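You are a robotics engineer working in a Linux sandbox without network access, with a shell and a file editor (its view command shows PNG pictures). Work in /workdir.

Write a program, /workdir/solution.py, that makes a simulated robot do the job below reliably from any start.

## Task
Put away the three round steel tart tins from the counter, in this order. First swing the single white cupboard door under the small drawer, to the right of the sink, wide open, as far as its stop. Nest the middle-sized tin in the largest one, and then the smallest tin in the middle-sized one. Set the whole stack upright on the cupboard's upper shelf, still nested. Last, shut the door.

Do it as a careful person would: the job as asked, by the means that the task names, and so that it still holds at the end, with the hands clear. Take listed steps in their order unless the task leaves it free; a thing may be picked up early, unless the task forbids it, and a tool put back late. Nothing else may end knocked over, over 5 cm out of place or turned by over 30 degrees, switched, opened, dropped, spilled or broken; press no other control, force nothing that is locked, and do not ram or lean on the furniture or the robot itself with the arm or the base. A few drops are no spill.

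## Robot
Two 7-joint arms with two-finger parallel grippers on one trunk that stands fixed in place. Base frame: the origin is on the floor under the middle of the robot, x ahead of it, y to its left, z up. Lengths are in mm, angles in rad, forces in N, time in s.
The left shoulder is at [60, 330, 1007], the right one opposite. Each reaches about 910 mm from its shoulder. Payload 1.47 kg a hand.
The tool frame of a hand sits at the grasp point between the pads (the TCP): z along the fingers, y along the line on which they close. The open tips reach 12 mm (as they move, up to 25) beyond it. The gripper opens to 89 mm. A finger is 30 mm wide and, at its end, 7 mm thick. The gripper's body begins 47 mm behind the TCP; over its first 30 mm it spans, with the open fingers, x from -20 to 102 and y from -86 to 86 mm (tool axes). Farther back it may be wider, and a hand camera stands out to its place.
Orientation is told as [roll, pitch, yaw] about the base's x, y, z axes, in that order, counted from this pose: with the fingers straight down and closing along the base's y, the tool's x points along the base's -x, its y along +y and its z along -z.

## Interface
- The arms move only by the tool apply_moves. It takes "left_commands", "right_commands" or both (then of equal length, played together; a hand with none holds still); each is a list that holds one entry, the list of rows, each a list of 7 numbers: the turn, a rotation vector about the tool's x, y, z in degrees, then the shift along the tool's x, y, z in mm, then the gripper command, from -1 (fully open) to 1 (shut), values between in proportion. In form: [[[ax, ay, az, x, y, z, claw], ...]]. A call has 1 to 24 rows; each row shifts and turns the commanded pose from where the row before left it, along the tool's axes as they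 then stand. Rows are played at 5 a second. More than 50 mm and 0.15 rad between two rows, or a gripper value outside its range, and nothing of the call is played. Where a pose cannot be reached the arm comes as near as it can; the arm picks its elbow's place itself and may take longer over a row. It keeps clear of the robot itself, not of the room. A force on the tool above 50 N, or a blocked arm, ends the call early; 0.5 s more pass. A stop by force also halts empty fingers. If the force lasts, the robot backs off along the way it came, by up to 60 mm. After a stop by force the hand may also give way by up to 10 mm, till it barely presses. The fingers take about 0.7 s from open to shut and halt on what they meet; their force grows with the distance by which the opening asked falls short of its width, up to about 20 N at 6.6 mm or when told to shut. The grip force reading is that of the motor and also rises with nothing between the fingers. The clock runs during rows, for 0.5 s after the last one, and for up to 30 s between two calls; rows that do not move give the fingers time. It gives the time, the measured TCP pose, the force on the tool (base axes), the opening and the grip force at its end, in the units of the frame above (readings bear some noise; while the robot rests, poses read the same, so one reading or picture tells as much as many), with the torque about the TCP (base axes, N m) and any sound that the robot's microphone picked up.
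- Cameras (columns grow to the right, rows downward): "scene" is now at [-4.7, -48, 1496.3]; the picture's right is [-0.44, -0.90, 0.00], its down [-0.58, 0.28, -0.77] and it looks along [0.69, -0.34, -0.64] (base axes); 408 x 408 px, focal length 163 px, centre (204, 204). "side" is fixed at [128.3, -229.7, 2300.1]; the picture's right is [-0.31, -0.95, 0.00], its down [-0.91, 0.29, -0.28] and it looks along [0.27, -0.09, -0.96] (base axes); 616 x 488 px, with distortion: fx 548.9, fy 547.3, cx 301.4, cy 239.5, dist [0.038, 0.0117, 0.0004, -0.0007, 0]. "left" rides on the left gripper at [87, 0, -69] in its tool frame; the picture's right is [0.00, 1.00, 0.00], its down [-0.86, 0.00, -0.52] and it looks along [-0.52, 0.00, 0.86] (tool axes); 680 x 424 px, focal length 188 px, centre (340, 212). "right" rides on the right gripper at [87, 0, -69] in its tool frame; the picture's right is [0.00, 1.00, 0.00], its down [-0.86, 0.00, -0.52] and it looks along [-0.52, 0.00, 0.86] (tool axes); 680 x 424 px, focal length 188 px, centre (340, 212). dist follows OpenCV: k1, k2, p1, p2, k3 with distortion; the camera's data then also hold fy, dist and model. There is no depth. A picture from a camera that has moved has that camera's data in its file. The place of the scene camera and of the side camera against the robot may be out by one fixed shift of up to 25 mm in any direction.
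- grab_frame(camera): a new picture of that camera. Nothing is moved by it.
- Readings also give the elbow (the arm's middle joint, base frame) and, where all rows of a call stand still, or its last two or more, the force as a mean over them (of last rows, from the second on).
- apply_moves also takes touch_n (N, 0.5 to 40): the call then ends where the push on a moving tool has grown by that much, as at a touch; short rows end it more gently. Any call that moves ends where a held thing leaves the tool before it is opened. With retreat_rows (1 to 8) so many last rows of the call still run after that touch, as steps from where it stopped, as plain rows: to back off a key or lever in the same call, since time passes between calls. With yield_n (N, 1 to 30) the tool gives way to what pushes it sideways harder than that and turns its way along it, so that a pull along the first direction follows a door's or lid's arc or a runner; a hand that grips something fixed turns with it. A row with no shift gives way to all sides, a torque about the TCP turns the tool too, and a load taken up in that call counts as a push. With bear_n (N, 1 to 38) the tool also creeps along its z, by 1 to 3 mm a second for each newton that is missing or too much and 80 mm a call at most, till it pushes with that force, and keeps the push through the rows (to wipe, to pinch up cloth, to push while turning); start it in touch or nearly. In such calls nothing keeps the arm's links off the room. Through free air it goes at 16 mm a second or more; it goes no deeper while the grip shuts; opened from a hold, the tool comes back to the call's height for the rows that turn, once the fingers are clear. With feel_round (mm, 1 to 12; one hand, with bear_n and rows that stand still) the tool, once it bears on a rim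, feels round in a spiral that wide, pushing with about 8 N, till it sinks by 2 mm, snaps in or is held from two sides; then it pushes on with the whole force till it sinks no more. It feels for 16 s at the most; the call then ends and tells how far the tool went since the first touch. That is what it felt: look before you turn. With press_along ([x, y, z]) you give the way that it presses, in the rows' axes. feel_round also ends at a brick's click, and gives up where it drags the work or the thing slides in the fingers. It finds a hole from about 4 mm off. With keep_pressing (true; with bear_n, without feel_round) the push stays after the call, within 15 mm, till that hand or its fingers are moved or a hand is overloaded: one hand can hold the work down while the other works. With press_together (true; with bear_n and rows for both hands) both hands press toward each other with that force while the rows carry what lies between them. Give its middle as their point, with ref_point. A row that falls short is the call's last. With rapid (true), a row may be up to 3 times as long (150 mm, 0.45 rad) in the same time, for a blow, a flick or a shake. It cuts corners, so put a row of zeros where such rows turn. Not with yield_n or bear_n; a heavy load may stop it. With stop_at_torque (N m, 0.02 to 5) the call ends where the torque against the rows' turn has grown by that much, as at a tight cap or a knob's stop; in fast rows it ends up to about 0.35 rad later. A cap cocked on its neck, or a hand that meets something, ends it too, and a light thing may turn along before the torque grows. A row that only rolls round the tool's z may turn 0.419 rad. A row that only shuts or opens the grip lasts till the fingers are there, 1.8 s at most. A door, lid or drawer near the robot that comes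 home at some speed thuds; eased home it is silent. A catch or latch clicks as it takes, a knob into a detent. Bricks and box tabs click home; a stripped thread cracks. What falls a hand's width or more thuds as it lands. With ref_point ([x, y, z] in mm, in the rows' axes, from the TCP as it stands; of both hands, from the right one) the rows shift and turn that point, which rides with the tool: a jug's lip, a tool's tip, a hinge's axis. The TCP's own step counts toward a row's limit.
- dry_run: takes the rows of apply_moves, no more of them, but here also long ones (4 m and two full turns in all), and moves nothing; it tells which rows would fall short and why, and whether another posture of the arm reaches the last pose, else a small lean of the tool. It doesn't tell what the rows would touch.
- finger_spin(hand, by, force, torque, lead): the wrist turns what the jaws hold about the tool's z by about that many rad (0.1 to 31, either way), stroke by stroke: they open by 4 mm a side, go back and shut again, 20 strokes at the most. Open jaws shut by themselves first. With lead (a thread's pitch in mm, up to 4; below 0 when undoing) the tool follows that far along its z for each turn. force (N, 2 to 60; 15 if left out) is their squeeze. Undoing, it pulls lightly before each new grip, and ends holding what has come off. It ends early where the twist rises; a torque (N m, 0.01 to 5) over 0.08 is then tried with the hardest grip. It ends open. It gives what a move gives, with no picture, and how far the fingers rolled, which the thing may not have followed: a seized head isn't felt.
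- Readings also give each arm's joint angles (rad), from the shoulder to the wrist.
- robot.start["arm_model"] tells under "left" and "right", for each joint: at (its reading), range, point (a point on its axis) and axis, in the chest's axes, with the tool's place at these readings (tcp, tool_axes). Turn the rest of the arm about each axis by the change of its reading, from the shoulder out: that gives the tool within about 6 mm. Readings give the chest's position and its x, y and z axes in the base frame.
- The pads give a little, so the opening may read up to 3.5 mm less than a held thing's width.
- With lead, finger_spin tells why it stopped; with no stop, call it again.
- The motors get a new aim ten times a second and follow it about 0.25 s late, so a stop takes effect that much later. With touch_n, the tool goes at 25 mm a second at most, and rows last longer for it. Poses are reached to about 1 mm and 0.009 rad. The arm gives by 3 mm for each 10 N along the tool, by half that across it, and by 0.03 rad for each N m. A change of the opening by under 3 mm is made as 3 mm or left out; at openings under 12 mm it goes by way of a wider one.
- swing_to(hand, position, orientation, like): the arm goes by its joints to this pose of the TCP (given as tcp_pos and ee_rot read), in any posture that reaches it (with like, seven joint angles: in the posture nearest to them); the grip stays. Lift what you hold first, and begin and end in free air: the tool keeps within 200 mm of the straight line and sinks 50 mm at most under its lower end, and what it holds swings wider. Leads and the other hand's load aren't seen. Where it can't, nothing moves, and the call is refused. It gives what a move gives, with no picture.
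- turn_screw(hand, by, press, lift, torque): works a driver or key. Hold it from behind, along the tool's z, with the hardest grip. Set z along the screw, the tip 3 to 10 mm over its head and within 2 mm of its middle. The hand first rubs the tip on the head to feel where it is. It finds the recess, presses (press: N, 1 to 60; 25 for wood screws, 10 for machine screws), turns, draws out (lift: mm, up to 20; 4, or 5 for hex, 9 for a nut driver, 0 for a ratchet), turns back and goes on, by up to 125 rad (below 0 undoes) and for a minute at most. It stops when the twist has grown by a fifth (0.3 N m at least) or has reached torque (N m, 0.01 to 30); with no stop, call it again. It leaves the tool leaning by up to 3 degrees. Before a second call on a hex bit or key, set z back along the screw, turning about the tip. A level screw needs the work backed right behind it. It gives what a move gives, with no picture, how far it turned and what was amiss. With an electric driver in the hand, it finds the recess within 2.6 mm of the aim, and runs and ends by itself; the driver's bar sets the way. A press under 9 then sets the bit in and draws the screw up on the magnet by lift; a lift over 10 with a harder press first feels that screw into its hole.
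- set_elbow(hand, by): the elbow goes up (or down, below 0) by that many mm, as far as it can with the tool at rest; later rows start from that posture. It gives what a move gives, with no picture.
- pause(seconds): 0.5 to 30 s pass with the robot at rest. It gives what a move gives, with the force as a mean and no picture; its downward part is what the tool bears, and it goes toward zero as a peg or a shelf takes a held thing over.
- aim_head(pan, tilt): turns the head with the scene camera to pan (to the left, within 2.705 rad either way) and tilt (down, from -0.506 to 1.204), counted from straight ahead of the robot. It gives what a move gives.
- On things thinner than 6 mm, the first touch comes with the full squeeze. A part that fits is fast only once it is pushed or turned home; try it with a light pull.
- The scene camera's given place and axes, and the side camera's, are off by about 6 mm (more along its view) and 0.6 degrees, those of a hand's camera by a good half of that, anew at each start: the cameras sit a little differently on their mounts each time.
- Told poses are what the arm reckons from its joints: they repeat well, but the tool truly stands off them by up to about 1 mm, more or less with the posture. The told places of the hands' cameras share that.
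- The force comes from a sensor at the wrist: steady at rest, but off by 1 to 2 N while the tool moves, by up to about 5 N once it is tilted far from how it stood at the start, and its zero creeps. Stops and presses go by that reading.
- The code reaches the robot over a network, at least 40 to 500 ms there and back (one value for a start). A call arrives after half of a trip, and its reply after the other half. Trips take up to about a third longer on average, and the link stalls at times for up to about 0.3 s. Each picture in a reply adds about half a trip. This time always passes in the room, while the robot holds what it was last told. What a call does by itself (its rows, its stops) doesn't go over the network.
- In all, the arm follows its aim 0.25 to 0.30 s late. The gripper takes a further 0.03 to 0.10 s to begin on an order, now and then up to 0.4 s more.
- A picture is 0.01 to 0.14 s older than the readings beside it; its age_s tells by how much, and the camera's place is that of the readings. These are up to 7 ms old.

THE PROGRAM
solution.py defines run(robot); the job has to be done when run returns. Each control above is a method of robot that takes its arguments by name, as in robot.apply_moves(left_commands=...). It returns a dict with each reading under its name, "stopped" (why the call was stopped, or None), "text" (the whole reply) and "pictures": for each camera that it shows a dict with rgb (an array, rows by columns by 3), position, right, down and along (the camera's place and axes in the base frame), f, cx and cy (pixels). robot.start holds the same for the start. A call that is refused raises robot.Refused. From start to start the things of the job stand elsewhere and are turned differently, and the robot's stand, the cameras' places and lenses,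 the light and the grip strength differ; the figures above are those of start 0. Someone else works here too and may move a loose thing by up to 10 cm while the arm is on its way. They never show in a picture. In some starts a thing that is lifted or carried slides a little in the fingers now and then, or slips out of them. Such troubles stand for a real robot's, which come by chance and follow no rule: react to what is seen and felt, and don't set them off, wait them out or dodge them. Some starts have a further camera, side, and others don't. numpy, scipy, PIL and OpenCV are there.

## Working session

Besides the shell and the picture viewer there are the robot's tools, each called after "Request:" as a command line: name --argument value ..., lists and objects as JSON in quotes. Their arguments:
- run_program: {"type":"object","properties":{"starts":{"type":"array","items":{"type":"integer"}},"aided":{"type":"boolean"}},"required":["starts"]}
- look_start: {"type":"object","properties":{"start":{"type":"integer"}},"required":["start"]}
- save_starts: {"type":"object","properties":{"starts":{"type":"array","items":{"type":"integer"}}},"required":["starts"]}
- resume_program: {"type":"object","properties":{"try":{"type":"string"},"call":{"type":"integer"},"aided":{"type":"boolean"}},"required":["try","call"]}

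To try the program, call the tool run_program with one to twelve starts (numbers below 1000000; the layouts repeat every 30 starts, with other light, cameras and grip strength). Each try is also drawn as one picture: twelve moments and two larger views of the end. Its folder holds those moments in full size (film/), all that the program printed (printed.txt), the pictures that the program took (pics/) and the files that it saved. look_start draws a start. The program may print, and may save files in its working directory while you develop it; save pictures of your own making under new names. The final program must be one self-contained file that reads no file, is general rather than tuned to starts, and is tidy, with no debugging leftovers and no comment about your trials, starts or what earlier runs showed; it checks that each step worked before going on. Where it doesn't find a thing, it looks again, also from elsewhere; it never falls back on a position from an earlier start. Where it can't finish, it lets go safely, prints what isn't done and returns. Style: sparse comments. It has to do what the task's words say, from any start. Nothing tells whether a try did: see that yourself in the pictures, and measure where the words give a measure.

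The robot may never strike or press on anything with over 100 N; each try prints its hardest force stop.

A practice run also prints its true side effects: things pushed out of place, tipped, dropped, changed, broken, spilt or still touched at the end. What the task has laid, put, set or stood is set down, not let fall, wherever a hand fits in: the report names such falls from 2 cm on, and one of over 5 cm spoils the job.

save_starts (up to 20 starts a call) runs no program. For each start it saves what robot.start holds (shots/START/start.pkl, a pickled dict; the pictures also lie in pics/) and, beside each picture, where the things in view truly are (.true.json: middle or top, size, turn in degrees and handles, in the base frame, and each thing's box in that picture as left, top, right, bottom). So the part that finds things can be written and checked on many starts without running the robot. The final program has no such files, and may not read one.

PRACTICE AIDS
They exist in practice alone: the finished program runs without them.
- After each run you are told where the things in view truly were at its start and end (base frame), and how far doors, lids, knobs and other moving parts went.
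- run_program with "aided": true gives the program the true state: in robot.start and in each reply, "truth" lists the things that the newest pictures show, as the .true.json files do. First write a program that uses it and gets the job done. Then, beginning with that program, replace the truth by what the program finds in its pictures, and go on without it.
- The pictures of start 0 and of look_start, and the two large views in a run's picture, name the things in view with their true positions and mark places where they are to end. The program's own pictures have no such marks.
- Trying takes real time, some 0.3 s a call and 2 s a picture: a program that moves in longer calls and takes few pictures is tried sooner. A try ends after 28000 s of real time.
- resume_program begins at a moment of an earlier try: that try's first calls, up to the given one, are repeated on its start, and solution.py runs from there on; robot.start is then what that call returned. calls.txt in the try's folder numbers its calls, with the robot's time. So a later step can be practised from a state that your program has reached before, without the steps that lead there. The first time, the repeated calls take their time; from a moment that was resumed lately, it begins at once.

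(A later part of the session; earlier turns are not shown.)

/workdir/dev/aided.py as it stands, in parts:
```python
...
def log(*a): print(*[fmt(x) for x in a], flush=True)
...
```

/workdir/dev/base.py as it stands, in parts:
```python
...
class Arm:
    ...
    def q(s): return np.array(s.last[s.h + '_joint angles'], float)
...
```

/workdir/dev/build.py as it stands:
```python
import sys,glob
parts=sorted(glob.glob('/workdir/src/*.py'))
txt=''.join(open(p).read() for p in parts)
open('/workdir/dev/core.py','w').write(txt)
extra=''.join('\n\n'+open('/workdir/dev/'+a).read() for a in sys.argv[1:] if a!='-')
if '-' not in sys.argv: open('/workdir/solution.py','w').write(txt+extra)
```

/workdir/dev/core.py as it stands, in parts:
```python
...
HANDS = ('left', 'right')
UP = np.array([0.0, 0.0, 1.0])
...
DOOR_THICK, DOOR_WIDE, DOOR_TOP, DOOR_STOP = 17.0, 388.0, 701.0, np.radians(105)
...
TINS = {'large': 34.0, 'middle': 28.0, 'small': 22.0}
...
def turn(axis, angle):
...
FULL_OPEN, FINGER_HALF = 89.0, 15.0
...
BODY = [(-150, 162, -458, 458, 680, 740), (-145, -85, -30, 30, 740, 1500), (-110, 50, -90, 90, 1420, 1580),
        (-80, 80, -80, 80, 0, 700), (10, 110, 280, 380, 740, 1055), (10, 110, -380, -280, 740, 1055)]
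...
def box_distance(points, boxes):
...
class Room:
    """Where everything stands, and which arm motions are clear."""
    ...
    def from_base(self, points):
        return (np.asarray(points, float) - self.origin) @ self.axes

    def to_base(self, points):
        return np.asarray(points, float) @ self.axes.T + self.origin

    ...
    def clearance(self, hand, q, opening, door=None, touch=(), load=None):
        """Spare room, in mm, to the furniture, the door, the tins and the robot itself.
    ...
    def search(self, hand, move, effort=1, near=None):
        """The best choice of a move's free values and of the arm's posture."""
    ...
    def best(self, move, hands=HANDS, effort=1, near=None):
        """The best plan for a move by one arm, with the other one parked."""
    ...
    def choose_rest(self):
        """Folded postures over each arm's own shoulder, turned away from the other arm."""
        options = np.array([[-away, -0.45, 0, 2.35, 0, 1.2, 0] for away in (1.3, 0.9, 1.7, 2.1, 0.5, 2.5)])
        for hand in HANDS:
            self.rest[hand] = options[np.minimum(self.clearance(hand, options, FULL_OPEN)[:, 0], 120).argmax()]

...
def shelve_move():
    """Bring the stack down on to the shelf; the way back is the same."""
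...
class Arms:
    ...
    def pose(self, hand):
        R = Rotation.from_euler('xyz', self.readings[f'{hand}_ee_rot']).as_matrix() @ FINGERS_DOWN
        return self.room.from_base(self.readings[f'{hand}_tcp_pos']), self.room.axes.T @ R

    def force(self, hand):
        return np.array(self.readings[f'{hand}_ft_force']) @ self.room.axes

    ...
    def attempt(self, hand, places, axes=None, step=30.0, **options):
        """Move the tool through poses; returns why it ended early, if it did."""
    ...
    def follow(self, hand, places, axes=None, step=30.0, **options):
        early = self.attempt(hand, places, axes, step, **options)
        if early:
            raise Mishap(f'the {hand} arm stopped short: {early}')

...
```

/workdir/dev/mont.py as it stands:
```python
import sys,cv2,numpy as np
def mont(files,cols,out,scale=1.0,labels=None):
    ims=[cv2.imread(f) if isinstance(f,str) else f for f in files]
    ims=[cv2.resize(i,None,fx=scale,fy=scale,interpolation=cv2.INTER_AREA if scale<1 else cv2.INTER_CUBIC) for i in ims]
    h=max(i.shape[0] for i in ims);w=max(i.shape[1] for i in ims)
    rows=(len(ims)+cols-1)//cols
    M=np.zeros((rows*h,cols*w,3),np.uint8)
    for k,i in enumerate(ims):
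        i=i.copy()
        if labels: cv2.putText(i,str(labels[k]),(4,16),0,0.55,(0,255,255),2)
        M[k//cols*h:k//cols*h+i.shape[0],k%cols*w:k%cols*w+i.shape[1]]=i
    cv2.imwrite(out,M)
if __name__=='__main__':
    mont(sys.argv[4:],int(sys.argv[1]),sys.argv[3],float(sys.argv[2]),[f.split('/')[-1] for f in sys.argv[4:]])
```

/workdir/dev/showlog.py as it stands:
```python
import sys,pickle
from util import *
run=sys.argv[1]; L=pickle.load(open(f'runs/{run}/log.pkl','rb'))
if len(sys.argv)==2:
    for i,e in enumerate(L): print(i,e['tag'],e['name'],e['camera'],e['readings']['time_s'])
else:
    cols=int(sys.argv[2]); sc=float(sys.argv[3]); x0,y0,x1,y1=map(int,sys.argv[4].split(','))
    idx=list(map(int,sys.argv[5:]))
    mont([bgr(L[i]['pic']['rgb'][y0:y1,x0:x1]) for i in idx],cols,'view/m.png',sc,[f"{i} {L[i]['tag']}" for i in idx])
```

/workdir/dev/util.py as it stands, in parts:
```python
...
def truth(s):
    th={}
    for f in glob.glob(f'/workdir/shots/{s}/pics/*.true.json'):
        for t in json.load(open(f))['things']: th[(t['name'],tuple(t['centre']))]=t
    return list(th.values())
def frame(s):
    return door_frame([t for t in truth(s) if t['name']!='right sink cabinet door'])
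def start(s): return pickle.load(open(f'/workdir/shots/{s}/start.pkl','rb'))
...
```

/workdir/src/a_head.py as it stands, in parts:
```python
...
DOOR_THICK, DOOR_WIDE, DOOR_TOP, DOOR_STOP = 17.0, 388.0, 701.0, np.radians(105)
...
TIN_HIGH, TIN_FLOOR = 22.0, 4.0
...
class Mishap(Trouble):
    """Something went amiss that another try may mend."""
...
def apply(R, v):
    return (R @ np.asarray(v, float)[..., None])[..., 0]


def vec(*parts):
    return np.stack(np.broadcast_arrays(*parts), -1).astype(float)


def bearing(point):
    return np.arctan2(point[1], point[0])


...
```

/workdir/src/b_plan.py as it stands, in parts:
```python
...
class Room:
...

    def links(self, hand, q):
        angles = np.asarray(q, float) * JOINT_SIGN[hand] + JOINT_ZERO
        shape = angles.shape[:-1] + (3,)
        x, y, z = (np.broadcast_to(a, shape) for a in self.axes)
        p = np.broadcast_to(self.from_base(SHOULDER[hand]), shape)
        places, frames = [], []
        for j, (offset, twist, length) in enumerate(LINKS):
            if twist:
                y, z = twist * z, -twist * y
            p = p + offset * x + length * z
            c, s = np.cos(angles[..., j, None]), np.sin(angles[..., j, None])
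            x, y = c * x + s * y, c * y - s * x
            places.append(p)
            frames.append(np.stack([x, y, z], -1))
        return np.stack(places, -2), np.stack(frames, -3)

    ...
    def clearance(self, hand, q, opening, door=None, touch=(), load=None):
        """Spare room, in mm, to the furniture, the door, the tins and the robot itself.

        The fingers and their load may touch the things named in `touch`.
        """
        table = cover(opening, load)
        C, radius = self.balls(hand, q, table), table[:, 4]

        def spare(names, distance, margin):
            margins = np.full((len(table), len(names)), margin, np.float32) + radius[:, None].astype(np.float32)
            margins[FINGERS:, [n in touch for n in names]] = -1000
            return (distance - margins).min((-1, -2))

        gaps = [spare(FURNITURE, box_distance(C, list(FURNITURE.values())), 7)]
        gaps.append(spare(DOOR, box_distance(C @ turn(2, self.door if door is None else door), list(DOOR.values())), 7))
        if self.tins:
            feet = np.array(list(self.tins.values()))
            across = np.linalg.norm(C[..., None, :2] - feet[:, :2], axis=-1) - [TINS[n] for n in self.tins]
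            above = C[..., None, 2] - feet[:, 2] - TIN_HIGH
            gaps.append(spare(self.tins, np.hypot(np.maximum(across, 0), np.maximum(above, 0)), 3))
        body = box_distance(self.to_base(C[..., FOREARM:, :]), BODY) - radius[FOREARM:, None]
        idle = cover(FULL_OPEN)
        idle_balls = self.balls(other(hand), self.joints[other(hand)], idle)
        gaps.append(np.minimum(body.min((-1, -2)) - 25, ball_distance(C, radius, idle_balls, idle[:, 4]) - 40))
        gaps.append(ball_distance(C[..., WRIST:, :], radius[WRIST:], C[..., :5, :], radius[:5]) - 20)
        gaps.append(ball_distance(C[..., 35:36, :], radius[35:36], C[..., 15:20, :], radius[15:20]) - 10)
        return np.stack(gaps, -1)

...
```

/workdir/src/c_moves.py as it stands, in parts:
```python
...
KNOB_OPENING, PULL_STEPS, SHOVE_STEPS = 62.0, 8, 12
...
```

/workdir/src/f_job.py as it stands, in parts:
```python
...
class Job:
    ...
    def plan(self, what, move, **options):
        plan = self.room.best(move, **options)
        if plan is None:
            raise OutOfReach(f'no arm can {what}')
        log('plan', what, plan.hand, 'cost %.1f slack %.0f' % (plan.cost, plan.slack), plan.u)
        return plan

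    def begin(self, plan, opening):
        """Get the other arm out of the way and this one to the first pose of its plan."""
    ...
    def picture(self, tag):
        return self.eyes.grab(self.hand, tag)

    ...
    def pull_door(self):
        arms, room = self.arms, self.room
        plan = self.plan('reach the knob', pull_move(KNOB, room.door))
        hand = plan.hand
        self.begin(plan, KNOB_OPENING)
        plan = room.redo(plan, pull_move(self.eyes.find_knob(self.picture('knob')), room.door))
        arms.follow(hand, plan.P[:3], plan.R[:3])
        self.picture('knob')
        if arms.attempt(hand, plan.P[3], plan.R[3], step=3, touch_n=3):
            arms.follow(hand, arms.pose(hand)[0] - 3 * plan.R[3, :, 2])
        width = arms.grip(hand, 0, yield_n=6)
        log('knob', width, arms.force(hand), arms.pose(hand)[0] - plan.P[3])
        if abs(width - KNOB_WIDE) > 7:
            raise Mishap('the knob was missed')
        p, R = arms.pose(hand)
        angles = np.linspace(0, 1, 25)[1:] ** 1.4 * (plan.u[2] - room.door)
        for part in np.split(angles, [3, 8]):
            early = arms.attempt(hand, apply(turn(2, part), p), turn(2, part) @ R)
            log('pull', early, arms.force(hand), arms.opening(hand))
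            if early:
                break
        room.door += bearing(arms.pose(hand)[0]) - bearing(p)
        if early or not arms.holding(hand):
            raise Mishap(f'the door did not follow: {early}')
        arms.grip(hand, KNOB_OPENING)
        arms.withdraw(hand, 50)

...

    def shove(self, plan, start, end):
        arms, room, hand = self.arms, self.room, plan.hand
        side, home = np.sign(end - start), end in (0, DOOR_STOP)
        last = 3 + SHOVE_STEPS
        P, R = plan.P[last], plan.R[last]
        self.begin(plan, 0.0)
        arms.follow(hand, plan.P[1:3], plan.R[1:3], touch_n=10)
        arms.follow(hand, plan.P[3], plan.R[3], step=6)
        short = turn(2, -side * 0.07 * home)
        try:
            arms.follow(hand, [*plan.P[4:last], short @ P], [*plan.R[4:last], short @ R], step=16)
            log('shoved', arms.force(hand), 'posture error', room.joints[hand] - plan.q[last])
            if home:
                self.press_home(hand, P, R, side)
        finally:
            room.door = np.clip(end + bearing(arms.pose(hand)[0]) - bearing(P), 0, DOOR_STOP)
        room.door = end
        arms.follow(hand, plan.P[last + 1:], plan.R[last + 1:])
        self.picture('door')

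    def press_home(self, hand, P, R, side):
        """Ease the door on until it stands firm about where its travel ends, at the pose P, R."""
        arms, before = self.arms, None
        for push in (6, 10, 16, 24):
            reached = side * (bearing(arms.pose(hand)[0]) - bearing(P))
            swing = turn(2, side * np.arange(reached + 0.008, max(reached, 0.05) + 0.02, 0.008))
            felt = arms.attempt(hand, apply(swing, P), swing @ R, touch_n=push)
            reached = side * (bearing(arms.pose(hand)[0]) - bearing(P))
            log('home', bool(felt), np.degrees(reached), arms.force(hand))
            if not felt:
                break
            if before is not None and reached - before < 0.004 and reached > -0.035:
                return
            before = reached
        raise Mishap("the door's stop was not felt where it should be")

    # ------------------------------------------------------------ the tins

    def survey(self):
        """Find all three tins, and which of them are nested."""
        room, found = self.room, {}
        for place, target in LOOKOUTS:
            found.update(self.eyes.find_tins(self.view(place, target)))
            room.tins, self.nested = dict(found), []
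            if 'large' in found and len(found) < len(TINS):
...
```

Request:
run_program --starts '[2,17,19,27]' --aided true

```text
start 2: the program ran to its end; ended at 222 s after 126 calls; force stops 0; side effects: none; picture: runs/017_start2/film.png
truly, at the start (base frame, mm): pan cabinet door middle [609.0, 386.0, 413.0], turned to 0.0 degrees (shut 0.0, open 105.0); tart mold middle [637.0, 257.0, 926.0], turned 49.0 degrees; tart mold middle [621.0, 403.0, 926.0], turned -28.0 degrees; tart mold middle [729.0, 315.0, 926.0], turned -95.0 degrees
truly, at the end (base frame, mm): pan cabinet door middle [609.0, 386.0, 413.0], turned to 0.0 degrees (shut 0.0, open 105.0); tart mold middle [677.0, 511.0, 435.0], turned 86.0 degrees; tart mold middle [678.0, 511.0, 431.0], turned 4.0 degrees; tart mold middle [676.0, 511.0, 439.0], turned -62.0 degrees
truly, parts that move: pan cabinet door turns from 0 (shut) to 105 (open) degrees: 0 at the start, 0 to 105 on the way, 0 at the end; cutlery drawer slides from 0 (shut) to 359 (open) mm: 0 at the start, 0 to 0 on the way, 0 at the end; right sink cabinet door turns from 0 (shut) to 105 (open) degrees: 0 at the start, 0 to 0 on the way, 0 at the end; left sink cabinet door turns from 0 (shut) to 105 (open) degrees: 0 at the start, 0 to 0 on the way, 0 at the end; cold tap turns from 0 (shut) to 80 (open) degrees: 0 at the start, 0 to 0 on the way, 0 at the end
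plan look there left cost 0.1 slack 45 [0.04, -0.15, 0.05, 0.3]
plan look there left cost 0.0 slack 44 [0.05, -0.15, 0.02, 0.3]
survey {'middle': [37.0, 65.0, 915.0], 'large': [21.0, 211.0, 915.0], 'small': [129.0, 123.0, 915.0]} []
plan reach the knob left cost 3.3 slack 4 [0.97, 0.93, 1.0]
knob 31.6 [-0.6, -1.1, -1.2] [0.04, -0.86, -0.26]
pull None [1.6, -1.0, -1.2] 31.6
pull None [0.7, -2.1, -1.3] 31.6
pull None [2.1, -0.4, -8.4] 31.6
plan push the door left cost 0.6 slack 18 [360.0, 591.4, 1.1, -0.6, 2.6, 0.7, -0.6, 0.1]
shoved [0.1, 1.7, -1.7] posture error [-0.01, -0.01, -0.03, -0.04, -0.09, 0.02, 0.04]
home True -0.06 [0.0, 2.5, -1.3]
home True -0.06 [0.5, 2.6, -1.6]
door [105.0]
plan take the middle tin left cost 0.3 slack 23 [0.49, -1.74, 0.06]
width 52.1 [-0.2, 0.4, 2.5]
true tilt [0]
true tilt [0]
in hand [-0.33, 0.22, -0.18] [-0.0, 0.0, -0.0]
entered 0.0 52.1
stack {'middle': [21.0, 199.0, 919.0], 'large': [20.0, 199.0, 915.0]} ['middle']
plan take the small tin left cost 0.2 slack 22 [0.49, -1.24, -0.0]
width 40.9 [0.4, 0.5, 0.1]
true tilt [0]
true tilt [0]
in hand [0.89, -0.12, 0.02] [0.0, -0.0, 0.0]
entered 0.0 40.9
stack {'middle': [23.0, 189.0, 919.0], 'large': [23.0, 189.0, 915.0], 'small': [24.0, 189.0, 923.0]} ['middle', 'small']
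plan reach the shelf left cost 5.0 slack 0 [0.6, 0.5, 79.1, 320.0, 63.0, 20.2, 37.7]
plan take the large tin left cost 1.0 slack 19 [0.01]
width 65.2 [0.0, 1.0, 2.2]
true tilt [0]
true tilt [1]
in hand [-0.31, 0.54, -0.81] [0.0, 0.0, 0.0]
true tilt [8]
in hand [-1.89, -0.22, 3.19] [0.0, -0.0, 0.0]
set True [-0.5, -0.0, 4.9] [-0.1, 0.6, 0.1] posture error [-0.0, -0.04, 0.01, 0.05, 0.01, -0.02, -0.02]
shelf {'middle': [77.0, 319.0, 424.0], 'large': [78.0, 319.0, 420.0], 'small': [76.0, 319.0, 428.0]}
plan push the door left cost 1.1 slack 18 [280.5, 583.5, 0.9, 0.4, 3.1, 0.4, 0.5, -0.0]
shoved [0.0, 1.8, -1.4] posture error [0.02, -0.03, 0.04, 0.04, 0.08, -0.02, -0.03]
home True -0.22 [-0.7, 1.4, -0.9]
home True -0.2 [-0.5, 1.6, -1.2]
door [0.0]
The tins stand nested on the upper shelf and the door is shut.

start 17: the program ran to its end; ended at 230 s after 126 calls; force stops 0; side effects: none; picture: runs/017_start17/film.png
truly, at the start (base frame, mm): pan cabinet door middle [703.0, -157.0, 413.0], turned to 0.0 degrees (shut 0.0, open 105.0); tart mold middle [747.0, -379.0, 926.0], turned 26.0 degrees; tart mold middle [639.0, -276.0, 926.0], turned 167.0 degrees; tart mold middle [837.0, -148.0, 926.0], turned 136.0 degrees
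truly, at the end (base frame, mm): pan cabinet door middle [703.0, -157.0, 413.0], turned to -0.0 degrees (shut 0.0, open 105.0); tart mold middle [726.0, -214.0, 435.0], turned 56.0 degrees; tart mold middle [726.0, -214.0, 431.0], turned -155.0 degrees; tart mold middle [727.0, -215.0, 439.0], turned 143.0 degrees
truly, parts that move: pan cabinet door turns from 0 (shut) to 105 (open) degrees: 0 at the start, 0 to 105 on the way, -0 at the end; cutlery drawer slides from 0 (shut) to 359 (open) mm: 0 at the start, 0 to 0 on the way, 0 at the end; right sink cabinet door turns from 0 (shut) to 105 (open) degrees: 0 at the start, 0 to 0 on the way, 0 at the end
plan look there left cost 0.1 slack 90 [-0.15, 0.07, 0.02, 0.3]
plan look there left cost 0.0 slack 90 [-0.15, 0.07, 0.01, 0.3]
survey {'middle': [196.6, 67.9, 915.0], 'large': [47.4, 64.3, 915.0], 'small': [96.9, 294.9, 915.0]} []
plan reach the knob left cost 2.7 slack 5 [0.88, 0.77, 0.79]
knob 31.3 [-0.57, 2.55, 0.1] [-0.95, -0.1, -0.29]
pull None [1.06, 0.92, -0.6] 31.3
pull None [0.49, -0.49, -0.4] 31.3
pull None [-0.64, 0.92, -0.4] 31.3
plan push the door left cost 1.4 slack 10 [336.1, 678.0, 0.4, -0.6, 3.3, 0.6, 0.6, 0.1]
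shoved [0.14, -0.0, 0.1] posture error [-0.01, -0.06, -0.03, -0.05, 0.06, 0.15, -0.08]
home True -0.09 [0.0, 0.28, 0.1]
home True -0.08 [-0.42, 0.85, 0.4]
door [105.0]
plan take the middle tin right cost 0.3 slack 23 [0.51, -0.34, -0.11]
width 55.9 [0.14, 0.28, 0.2]
true tilt [0]
true tilt [1]
in hand [0.2, -0.81, -0.58] [-0.0, 0.0, -0.0]
entered 0.3 55.9
stack {'middle': [59.4, 67.9, 919.0], 'large': [58.7, 68.6, 915.0]} ['middle']
plan take the small tin right cost 0.4 slack 21 [0.61, -0.08, -0.52]
width 43.7 [0.21, 0.21, 0.4]
true tilt [0]
true tilt [1]
in hand [0.53, 0.05, -0.97] [0.0, 0.0, 0.0]
entered 0.5 43.7
stack {'middle': [72.1, 69.3, 919.0], 'large': [71.4, 68.6, 915.0], 'small': [72.8, 70.0, 923.0]} ['middle', 'small']
plan reach the shelf right cost 9.2 slack 1 [0.8, 0.0, 65.8, 170.2, 50.8, -4.6, 25.0]
plan take the large tin right cost 1.1 slack 17 [-1.35]
width 64.4 [0.07, 1.06, -0.1]
true tilt [0]
true tilt [1]
in hand [-0.25, -0.29, -0.49] [-0.0, 0.0, -0.0]
true tilt [1]
in hand [-1.11, 0.4, 1.14] [0.0, -0.0, 0.0]
set True [-0.17, -0.26, 0.2] [-0.14, 0.71, 0.1] posture error [0.02, -0.02, -0.0, 0.04, 0.0, -0.01, 0.01]
shelf {'middle': [65.1, 169.7, 424.0], 'large': [65.1, 169.7, 420.0], 'small': [66.5, 169.7, 428.0]}
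plan push the door right cost 2.2 slack 13 [214.2, 635.5, 1.2, 1.3, 1.4, -0.5, 0.8, 1.6]
shoved [-0.42, 1.98, 2.6] posture error [-0.05, -0.0, 0.0, 0.04, -0.1, -0.01, -0.01]
home True -0.1 [-0.49, 1.77, 2.7]
home True -0.13 [-1.2, 1.34, 2.7]
door [-0.0]
The tins stand nested on the upper shelf and the door is shut.

start 19: the program ran to its end; ended at 233 s after 133 calls; force stops 0; side effects: none; picture: runs/017_start19/film.png
truly, at the start (base frame, mm): pan cabinet door middle [658.0, -14.0, 413.0], turned to 0.0 degrees (shut 0.0, open 105.0); tart mold middle [824.0, -194.0, 926.0], turned 54.0 degrees; tart mold middle [659.0, -176.0, 926.0], turned -91.0 degrees; tart mold middle [680.0, -25.0, 926.0], turned 157.0 degrees
truly, at the end (base frame, mm): pan cabinet door middle [658.0, -14.0, 413.0], turned to 0.0 degrees (shut 0.0, open 105.0); tart mold middle [728.0, 82.0, 435.0], turned 65.0 degrees; tart mold middle [728.0, 82.0, 431.0], turned -74.0 degrees; tart mold middle [728.0, 80.0, 439.0], turned 166.0 degrees; pan cabinet upper shelf top [952.0, -10.0, 420.0], turned -90.0 degrees
truly, parts that move: pan cabinet door turns from 0 (shut) to 105 (open) degrees: 0 at the start, 0 to 105 on the way, 0 at the end; cutlery drawer slides from 0 (shut) to 359 (open) mm: 0 at the start, 0 to 0 on the way, 0 at the end; right sink cabinet door turns from 0 (shut) to 105 (open) degrees: 0 at the start, 0 to 0 on the way, 0 at the end; faucet spout turns from -70 (shut) to 70 (open) degrees: 0 at the start, 0 to 0 on the way, 0 at the end; cold tap turns from 0 (shut) to 80 (open) degrees: 0 at the start, 0 to 0 on the way, 0 at the end; left sink cabinet door turns from 0 (shut) to 105 (open) degrees: 0 at the start, 0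 to 0 on the way, 0 at the end
plan look there left cost 0.1 slack 90 [0.14, 0.15, 0.04, 0.3]
plan look there left cost 0.0 slack 90 [0.15, 0.14, 0.04, 0.34]
survey {'middle': [174.0, 14.0, 915.0], 'large': [9.0, 32.0, 915.0], 'small': [30.0, 183.0, 915.0]} []
plan reach the knob left cost 2.7 slack 5 [0.87, 0.74, 0.94]
knob 31.7 [0.0, -1.2, -0.3] [-0.54, 0.05, -0.52]
pull None [0.9, -2.1, -0.3] 31.7
pull None [1.0, -3.2, -1.7] 31.7
pull None [2.2, -1.3, -5.4] 31.2
plan push the door left cost 0.8 slack 18 [337.7, 609.1, 1.1, -1.3, -2.6, 0.6, 0.1, -0.0]
shoved [-0.4, 0.7, 0.2] posture error [-0.05, -0.02, -0.02, 0.04, -0.12, 0.02, 0.03]
home True -0.11 [-0.3, 0.7, 0.2]
home True -0.1 [-0.8, 1.6, 0.8]
door [105.0]
plan take the middle tin right cost 0.4 slack 23 [0.53, -0.25, -0.15]
width 52.0 [0.3, -0.4, 0.3]
true tilt [0]
true tilt [1]
in hand [-0.4, 0.13, -0.07] [-0.0, 0.0, -0.0]
entered 0.3 52.0
stack {'middle': [22.0, 28.0, 919.0], 'large': [22.0, 27.0, 915.0]} ['middle']
plan take the small tin right cost 0.2 slack 22 [0.52, -0.42, -0.24]
width 43.9 [0.3, -0.3, 0.3]
true tilt [0]
true tilt [0]
in hand [0.23, -0.01, -0.46] [-0.0, 0.0, -0.0]
entered -0.2 43.9
stack {'middle': [32.0, 21.0, 919.0], 'large': [31.0, 21.0, 915.0], 'small': [33.0, 20.0, 923.0]} ['middle', 'small']
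plan reach the shelf left cost 3.2 slack 7 [0.7, 0.0, 78.0, 289.9, 77.4, -21.9, 44.6]
plan take the large tin left cost 1.3 slack 19 [-0.28]
width 66.0 [-0.1, 0.2, -0.1]
true tilt [0]
true tilt [0]
in hand [-0.6, 1.37, -0.72] [0.0, 0.0, 0.0]
true tilt [0]
in hand [-0.26, -0.86, 0.55] [-0.0, 0.0, -0.0]
set True [-0.01, 0.36, -0.5] [0.1, -0.2, 0.1] posture error [0.03, 0.02, -0.06, 0.0, 0.17, -0.0, -0.1]
shelf {'middle': [78.0, 290.0, 424.0], 'large': [78.0, 290.0, 420.0], 'small': [78.0, 288.0, 428.0]}
plan push the door right cost 0.9 slack 19 [308.8, 607.1, 1.4, 1.0, 0.1, -0.3, 0.7, 0.1]
shoved [1.7, -0.3, 0.6] posture error [-0.03, -0.03, -0.03, 0.08, -0.06, 0.01, 0.03]
home True 0.13 [1.2, -0.1, 0.8]
home True 0.1 [0.8, -1.1, 0.5]
door [0.0]
The tins stand nested on the upper shelf and the door is shut.

start 27: the program ran to its end; ended at 153 s after 63 calls; force stops 0; side effects: none; picture: runs/017_start27/film.png
truly, at the start (base frame, mm): pan cabinet door middle [436.0, -558.0, 413.0], turned to 0.0 degrees (shut 0.0, open 105.0); tart mold middle [318.0, -745.0, 926.0], turned 48.0 degrees; tart mold middle [643.0, -579.0, 926.0], turned -31.0 degrees; tart mold middle [564.0, -701.0, 926.0], turned 176.0 degrees
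truly, at the end (base frame, mm): pan cabinet door middle [210.0, -358.0, 413.0], turned to 102.0 degrees (shut 0.0, open 105.0); tart mold middle [318.0, -745.0, 926.0], turned 48.0 degrees; tart mold middle [643.0, -579.0, 926.0], turned -31.0 degrees; tart mold middle [564.0, -701.0, 926.0], turned 176.0 degrees
truly, parts that move: pan cabinet door turns from 0 (shut) to 105 (open) degrees: 0 at the start, 0 to 102 on the way, 102 at the end; cutlery drawer slides from 0 (shut) to 359 (open) mm: 0 at the start, 0 to 0 on the way, 0 at the end; right sink cabinet door turns from 0 (shut) to 105 (open) degrees: 0 at the start, 0 to 0 on the way, 0 at the end
plan look there right cost 0.1 slack 90 [0.15, 0.02, 0.05, 0.3]
plan look there right cost 0.0 slack 90 [0.13, 0.03, 0.04, 0.31]
survey {'middle': [195.0, 76.0, 915.0], 'large': [29.0, 401.0, 915.0], 'small': [151.0, 322.0, 915.0]} []
plan reach the knob right cost 4.0 slack 3 [1.37, -1.58, 0.81]
knob 31.6 [-0.4, -0.5, 0.5] [0.32, 0.2, 0.21]
pull None [1.1, 0.1, 0.4] 31.6
pull None [-0.0, -1.5, 0.6] 31.6
pull None [-1.2, 1.7, 0.0] 31.6
plan push the door right cost 1.7 slack 9 [278.7, 586.1, 0.5, -0.7, 3.0, 0.5, -0.8, 0.3]
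shoved [-0.6, -0.5, -0.1] posture error [-0.01, 0.01, -0.04, -0.08, 0.04, 0.05, -0.05]
home True -3.11 [-0.9, 0.1, 0.1]
home True -3.11 [-0.1, -0.2, -0.2]
home True -3.2 [-0.5, -0.8, -0.2]
home True -3.13 [-0.8, -0.5, -0.1]
Trying again: the door's stop was not felt where it should be.
plan push the door right cost 0.3 slack 20 [360.0, 597.8, 1.2, 0.0, -0.2, -0.0, 0.4, 0.0]
shoved [-0.3, -1.0, 0.0] posture error [-0.08, 0.02, 0.0, -0.07, -0.01, 0.04, 0.03]
home True -3.11 [-0.3, -0.2, 0.1]
home True -3.1 [-0.7, -1.0, 0.1]
home True -3.09 [-0.3, -0.3, 0.3]
home True -3.09 [0.1, -0.1, 0.3]
Trying again: the door's stop was not felt where it should be.
plan push the door right cost 0.3 slack 20 [360.0, 609.7, 1.1, 0.9, 0.2, 0.2, 0.6, 0.0]
shoved [-0.6, -0.7, 0.0] posture error [-0.05, 0.02, -0.01, -0.07, 0.02, 0.05, 0.02]
home True -3.11 [-0.4, -0.9, 0.1]
home True -3.11 [-0.4, -0.5, 0.4]
home True -3.09 [-0.4, -0.2, 0.4]
home True -3.07 [-0.4, -0.1, 0.4]
Trying again: the door's stop was not felt where it should be.
plan push the door right cost 0.3 slack 20 [360.0, 592.5, 1.3, -0.5, 3.0, 0.0, -0.2, 0.1]
shoved [-0.3, -0.4, -0.3] posture error [-0.1, 0.01, 0.02, -0.07, -0.02, 0.03, 0.02]
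home True -3.12 [-0.5, 0.0, -0.1]
home True -3.14 [-0.7, -0.3, 0.0]
home True -3.21 [-0.7, -0.5, 0.2]
home True -3.2 [-0.8, -0.2, -0.5]
Stopped: the door's stop was not felt where it should be. Not done: open the door, nest the middle tin, nest the small tin, set the stack on the shelf, shut the door, clear the hands.
```

```bash
cd /workdir; ./py -c "
import cv2
i=cv2.imread('runs/017_start27/film.png'); print(i.shape)"; ls runs/017_start27/film; ./py dev/showlog.py 017_start27
```

```text
(1000, 1280, 3)
00_0s.png
01_12s.png
02_26s.png
03_39s.png
04_53s.png
05_65s.png
06_80s.png
07_92s.png
08_107s.png
09_120s.png
10_140s.png
11_153s.png
0 view None right 10.2
1 view None right 12.5
2 knob None right 23.4
3 knob None right 25.7
```

View /workdir/runs/017_start27/film.png

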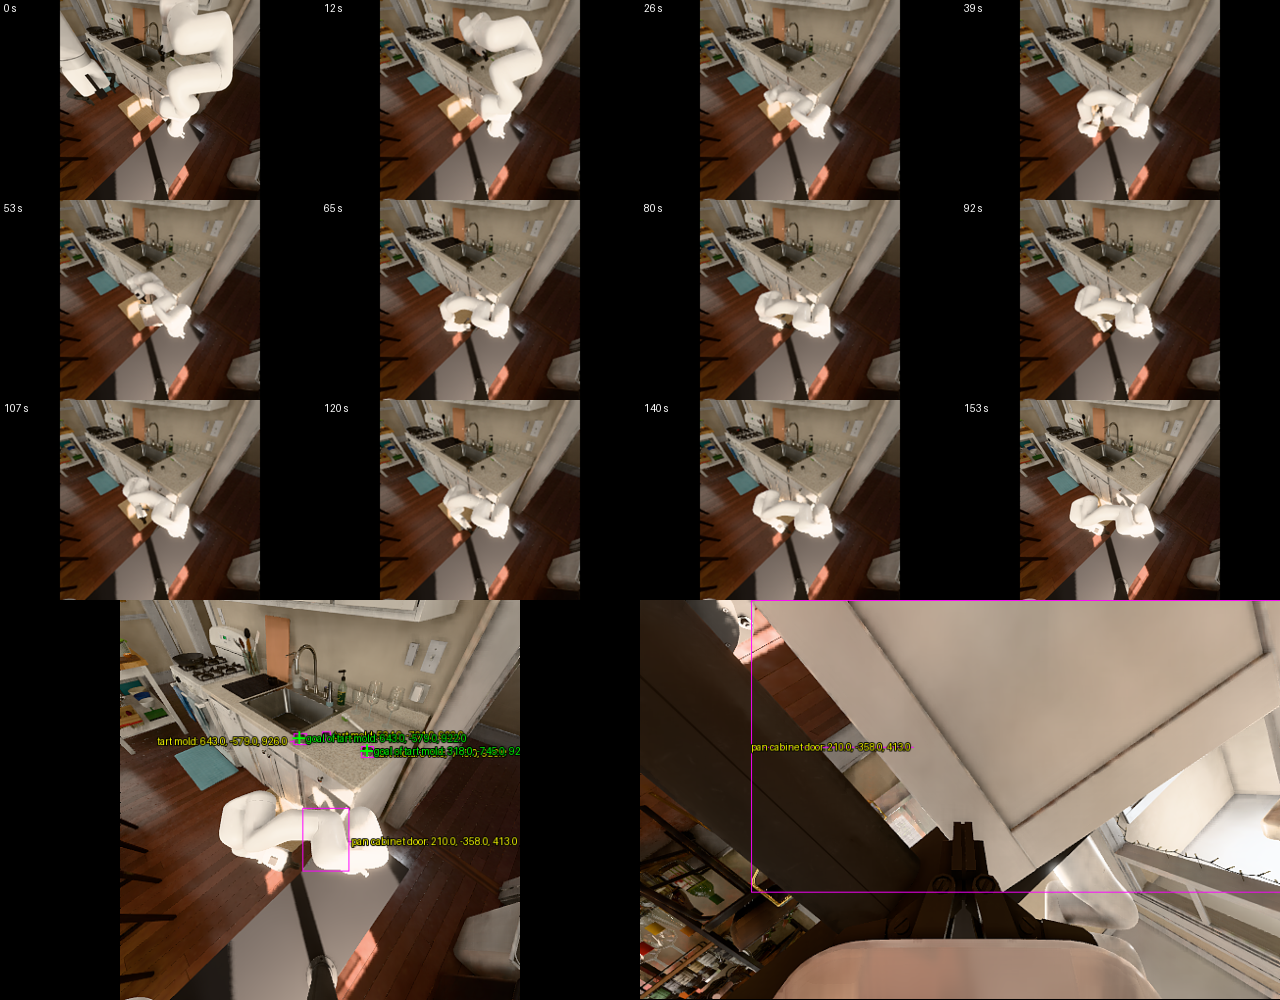

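```bash
cd /workdir && export OMP_NUM_THREADS=1 && cat > dev/t_plan.py <<'E'
import sys,time
from util import frame,truth,start,np
from core import *
def mk(s):
    r=Room(); r.origin,r.heading=frame(s); d=start(s)
    T=sorted([t for t in truth(s) if 'tart' in t['name']],key=lambda t:-t['size'][0])
    r.tins={n:r.from_base(t['centre'])-11*UP for n,t in zip(TINS,T)}
    r.joints={h:np.array(d[h+'_joint angles']) for h in HANDS}
    r.choose_rest(); r.joints=dict(r.rest)
    return r
def show(p): return 'None' if p is None else '%s c%.1f s%.0f u%s'%(p.hand[0],p.cost,p.slack,p.u.round(2).tolist())
STANDS=[0,1,2,3,5,6,10,13,19,22,7,8,11,17,18,24,27]
E
cat > dev/t1.py <<'E'
from t_plan import *
for s in STANDS:
    r=mk(s); A=np.radians(np.arange(0,110,.5))
    pts=np.array([[x,y,695] for x in (0,17) for y in np.linspace(100,388,30)])
    P=r.to_base(np.einsum('aij,pj->api',turn(2,A),pts))
    d=box_distance(P,BODY).min((1,2))
    print(s,r.from_base([0,0,0]).round(),'min gap %.0f at %.1f'%(d[A<=DOOR_STOP].min(),np.degrees(A[d[A<=DOOR_STOP].argmin()])),'first',np.degrees(A[d<0][:1]), r.rest['left'][0], r.rest['right'][0])
for s in (2,17):
  for k in range(3):
    r=mk(s); r.door=DOOR_STOP; r.random=np.random.default_rng(k)
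    p=r.best(shelve_move(),effort=3); print(s,show(p),p.q[-1].round(2), r.clearance(p.hand,p.q,FULL_OPEN,None,('shelf',),36).min(0).round())
E
./py dev/t1.py
```

```text
0 [-550.  608.    0.] min gap 28 at 71.5 first [] -1.3 -1.3
1 [-500.  658.    0.] min gap 4 at 62.0 first [] -1.3 -1.3
2 [-600. -192.    0.] min gap 50 at 92.5 first [] -1.3 -0.5
3 [-650.  108.    0.] min gap 100 at 92.5 first [] -1.3 -1.3
5 [-600.  558.    0.] min gap 61 at 79.5 first [] -1.3 -1.3
6 [-600.  258.    0.] min gap 50 at 92.5 first [] -1.3 -1.3
10 [-600.  158.    0.] min gap 50 at 92.5 first [] -1.3 -1.3
13 [-600.   58.    0.] min gap 50 at 92.5 first [] -1.3 -1.3
19 [-650.  208.    0.] min gap 100 at 92.5 first [] -1.3 -1.3
22 [-600.  358.    0.] min gap 50 at 92.5 first [] -1.3 -1.3
7 [-500.  558.    0.] min gap 198 at 47.5 first [] -2.5 -1.3
8 [-550.  608.    0.] min gap 269 at 47.5 first [] -2.5 -1.3
11 [-600.  457.    0.] min gap 198 at 47.5 first [] -2.1 -1.3
17 [-600. -192.    0.] min gap 62 at 105.0 first [] -1.3 -1.3
18 [-550.  -92.    0.] min gap -15 at 97.5 first [94.] -1.3 -1.3
24 [-500. -192.    0.] min gap -9 at 105.0 first [102.5] -1.3 -1.3
27 [-550. -242.    0.] min gap -15 at 104.5 first [102.] -0.5 -1.7Traceback (most recent call last):
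  File "/workdir/dev/t1.py", line 11, in <module>
    p=r.best(shelve_move(),effort=3); print(s,show(p),p.q[-1].round(2), r.clearance(p.hand,p.q,FULL_OPEN,None,('shelf',),36).min(0).round())
                                                      ^^^
AttributeError: 'NoneType' object has no attribute 'q'
```

```bash
cd /workdir && export OMP_NUM_THREADS=1 && cat > dev/t1.py <<'E'
from t_plan import *
for s in (2,17):
  for k in range(2):
    r=mk(s); r.door=DOOR_STOP; r.random=np.random.default_rng(k)
    for h in HANDS:
        p=r.search(h,shelve_move(),effort=3); print(s,show(p),p.q[-1].round(2), r.clearance(p.hand,p.q,FULL_OPEN,None,('shelf',),36).min(0).round())
E
./py dev/t1.py
```

```text
2 l c17.0 s-24 u[0.73, 0.12, 100.7, 144.71, 57.86, 7.85, 7.72] [ 0.22  1.77 -0.31  1.23  0.05 -0.53  0.46] [ 26.  35. -24. 152. 298. 173.]
2 r c125.3 s-188 u[0.68, 0.9, 107.03, 75.0, 43.21, -28.13, 1.31] [ 0.48  1.74  0.22  0.87 -0.46 -0.06  0.03] [  1.  14.  63. 100. 368. 218.]
2 l c17.1 s-24 u[0.7, 0.01, 96.61, 138.0, 79.31, 18.06, 12.23] [-0.02  1.72  0.04  1.25  0.04 -0.54 -0.08] [ 27.  37. -24. 144. 284. 166.]
2 r c130.1 s-156 u[0.71, 0.2, 72.63, 80.96, 39.3, -9.49, 44.17] [ 1.19  1.76 -0.64  0.95  0.07  0.06  1.14] [  2. -53.   4.  66. 364. 204.]
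17 l c88.3 s-133 u[0.66, 0.13, 65.32, 165.94, 48.78, -25.11, 8.34] [ 0.7   2.   -0.05  0.34  0.    0.15  0.08] [ 25.  26.  23.  49. 366. 216.]
17 r c16.4 s-6 u[0.94, 0.33, 69.26, 194.72, 64.26, 26.83, 4.96] [ 0.44  1.96 -0.45  0.55 -1.23  0.45  2.27] [ 20.   1.  -6. 181. 363. 169.]
17 l c87.1 s-133 u[0.64, -0.0, 63.0, 139.89, 47.06, 19.74, 0.0] [ 0.69  1.98  0.09  0.36 -0.    0.16 -0.16] [ 27.  42.  25.  67. 365. 215.]
17 r c11.6 s0 u[0.89, 0.34, 64.12, 199.97, 67.83, -22.95, 48.64] [ 0.44  1.96 -0.48  0.55 -1.11  0.41  2.17] [ 12.   1.   0. 181. 336. 170.]
```

```bash
cd /workdir && export OMP_NUM_THREADS=1 && python3 - <<'E'
p='/workdir/src/b_plan.py'; s=open(p).read()
s=s.replace("above = C[..., None, 2] - feet[:, 2] - TIN_HIGH\n","above = np.abs(C[..., None, 2] - feet[:, 2]) - TIN_HIGH\n")
s=s.replace('''    def links(self''','''    def door_limit(self):
        """How far the door can open before it meets its stop, or the robot that stands in its way."""
        angles = np.linspace(0, DOOR_STOP, 211)
        edge = vec(0, np.linspace(200, DOOR_WIDE, 20), DOOR_TOP - 5)
        gaps = box_distance(self.to_base(apply(turn(2, angles)[:, None], edge)), BODY).min((1, 2))
        return angles[(gaps < 3) & (angles > np.pi / 2)].min(initial=DOOR_STOP)

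    def links(self''')
open(p,'w').write(s)
p='/workdir/src/f_job.py'; s=open(p).read()
a=s.index('    def shove(self'); b=s.index("    # ------------------------------------------------------------ the tins")
s=s[:a]+'''    def shove(self, plan, start, end):
        arms, room, hand = self.arms, self.room, plan.hand
        side, last = np.sign(end - start), 3 + SHOVE_STEPS
        angles = np.linspace(start, end, SHOVE_STEPS + 1)
        P, R = plan.P[last] @ turn(2, end), turn(2, -end) @ plan.R[last]
        limit = {0: 0, DOOR_STOP: room.door_limit()}.get(end)
        near = end if limit is None else limit - side * 0.07
        free = 3 + np.flatnonzero(side * (near - angles) > 0)
        self.begin(plan, 0.0)
        arms.follow(hand, plan.P[1:3], plan.R[1:3], touch_n=10)
        arms.follow(hand, plan.P[3], plan.R[3], step=6)
        try:
            arms.follow(hand, [*plan.P[free], turn(2, near) @ P], [*plan.R[free], turn(2, near) @ R], step=16)
            log('shoved', arms.force(hand), 'posture error', room.joints[hand] - plan.q[last])
            if limit is not None:
                self.press_home(P, R, side, limit, end)
        finally:
            room.door = np.clip(self.door_angle(P), 0, DOOR_STOP)
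        swing = turn(2, room.door - end)
        arms.follow(hand, apply(swing, plan.P[last + 1:]), swing @ plan.R[last + 1:])
        self.picture('door')

    def door_angle(self, point):
        """The door's angle, if the TCP now stands at this point of the door's frame."""
        return (bearing(self.arms.pose(self.hand)[0]) - bearing(point) + 1) % (2 * np.pi) - 1

    def press_home(self, P, R, side, limit, end):
        """Ease the door on until it stands firm, which has to be at its limit or beyond."""
        before = None
        for push in (5, 9, 15, 24):
            now = self.door_angle(P)
            swing = turn(2, now + side * np.arange(0.008, max(side * (end - now), 0) + 0.06, 0.008))
            felt = self.arms.attempt(self.hand, apply(swing, P), swing @ R, touch_n=push)
            reached = side * (self.door_angle(P) - limit)
            log('home', bool(felt), np.degrees(self.door_angle(P)), self.arms.force(self.hand))
            if not felt:
                break
            if before is not None and reached - before < 0.004 and reached > -0.035:
                return
            before = reached
        raise Mishap("the door's stop was not felt where it should be")

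'''+s[b:]
s=s.replace("room.door += bearing(arms.pose(hand)[0]) - bearing(p)","room.door = self.door_angle(p @ turn(2, room.door))")
open(p,'w').write(s)
E
./py dev/build.py aided.py; ./py dev/t1.py
```

```text
2 l c0.3 s26 u[0.75, -0.08, 114.94, 222.88, 49.77, -32.7, 32.55] [-0.41  1.83  0.31  1.09 -0.33 -0.43 -0.32] [ 26.  86.  93. 181. 302. 173.]
2 r c129.1 s-156 u[0.66, 0.26, 71.79, 81.69, 68.2, 13.36, 8.8] [ 1.14  1.73 -0.53  0.94  0.09  0.05  0.97] [  3. -53. 222.  63. 364. 208.]
2 l c0.3 s26 u[0.75, 0.03, 115.17, 264.29, 45.9, -26.74, 26.61] [-0.41  1.84  0.26  1.04 -0.27 -0.43 -0.26] [ 26. 126.  94. 184. 309. 175.]
2 r c125.6 s-146 u[0.68, 0.25, 63.0, 75.0, 40.55, 28.06, 54.79] [ 1.16  1.74 -0.57  0.95  0.06  0.04  1.05] [  4. -51. 202.  71. 364. 206.]
17 l c88.3 s-133 u[0.61, 0.1, 64.24, 155.06, 75.33, 29.99, 18.28] [ 0.71  1.98 -0.03  0.34  0.    0.2   0.04] [ 26.  42. 205.  57. 365. 218.]
17 r c2.0 s16 u[0.93, -0.12, 77.97, 115.93, 74.36, 49.63, 44.0] [ 0.52  1.83 -0.4   0.8  -0.93  0.69  2.34] [ 21.  16. 123. 192. 360. 161.]
17 l c88.3 s-139 u[0.59, -0.03, 69.23, 121.16, 66.36, 44.72, 5.71] [ 0.72  1.97  0.09  0.35 -0.    0.22 -0.15] [ 25.  26. 196.  68. 365. 218.]
17 r c2.0 s16 u[0.92, -0.13, 78.1, 117.22, 48.8, -12.23, 23.93] [ 0.52  1.84 -0.41  0.78 -0.91  0.69  2.32] [ 21.  16. 123. 191. 345. 164.]
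```

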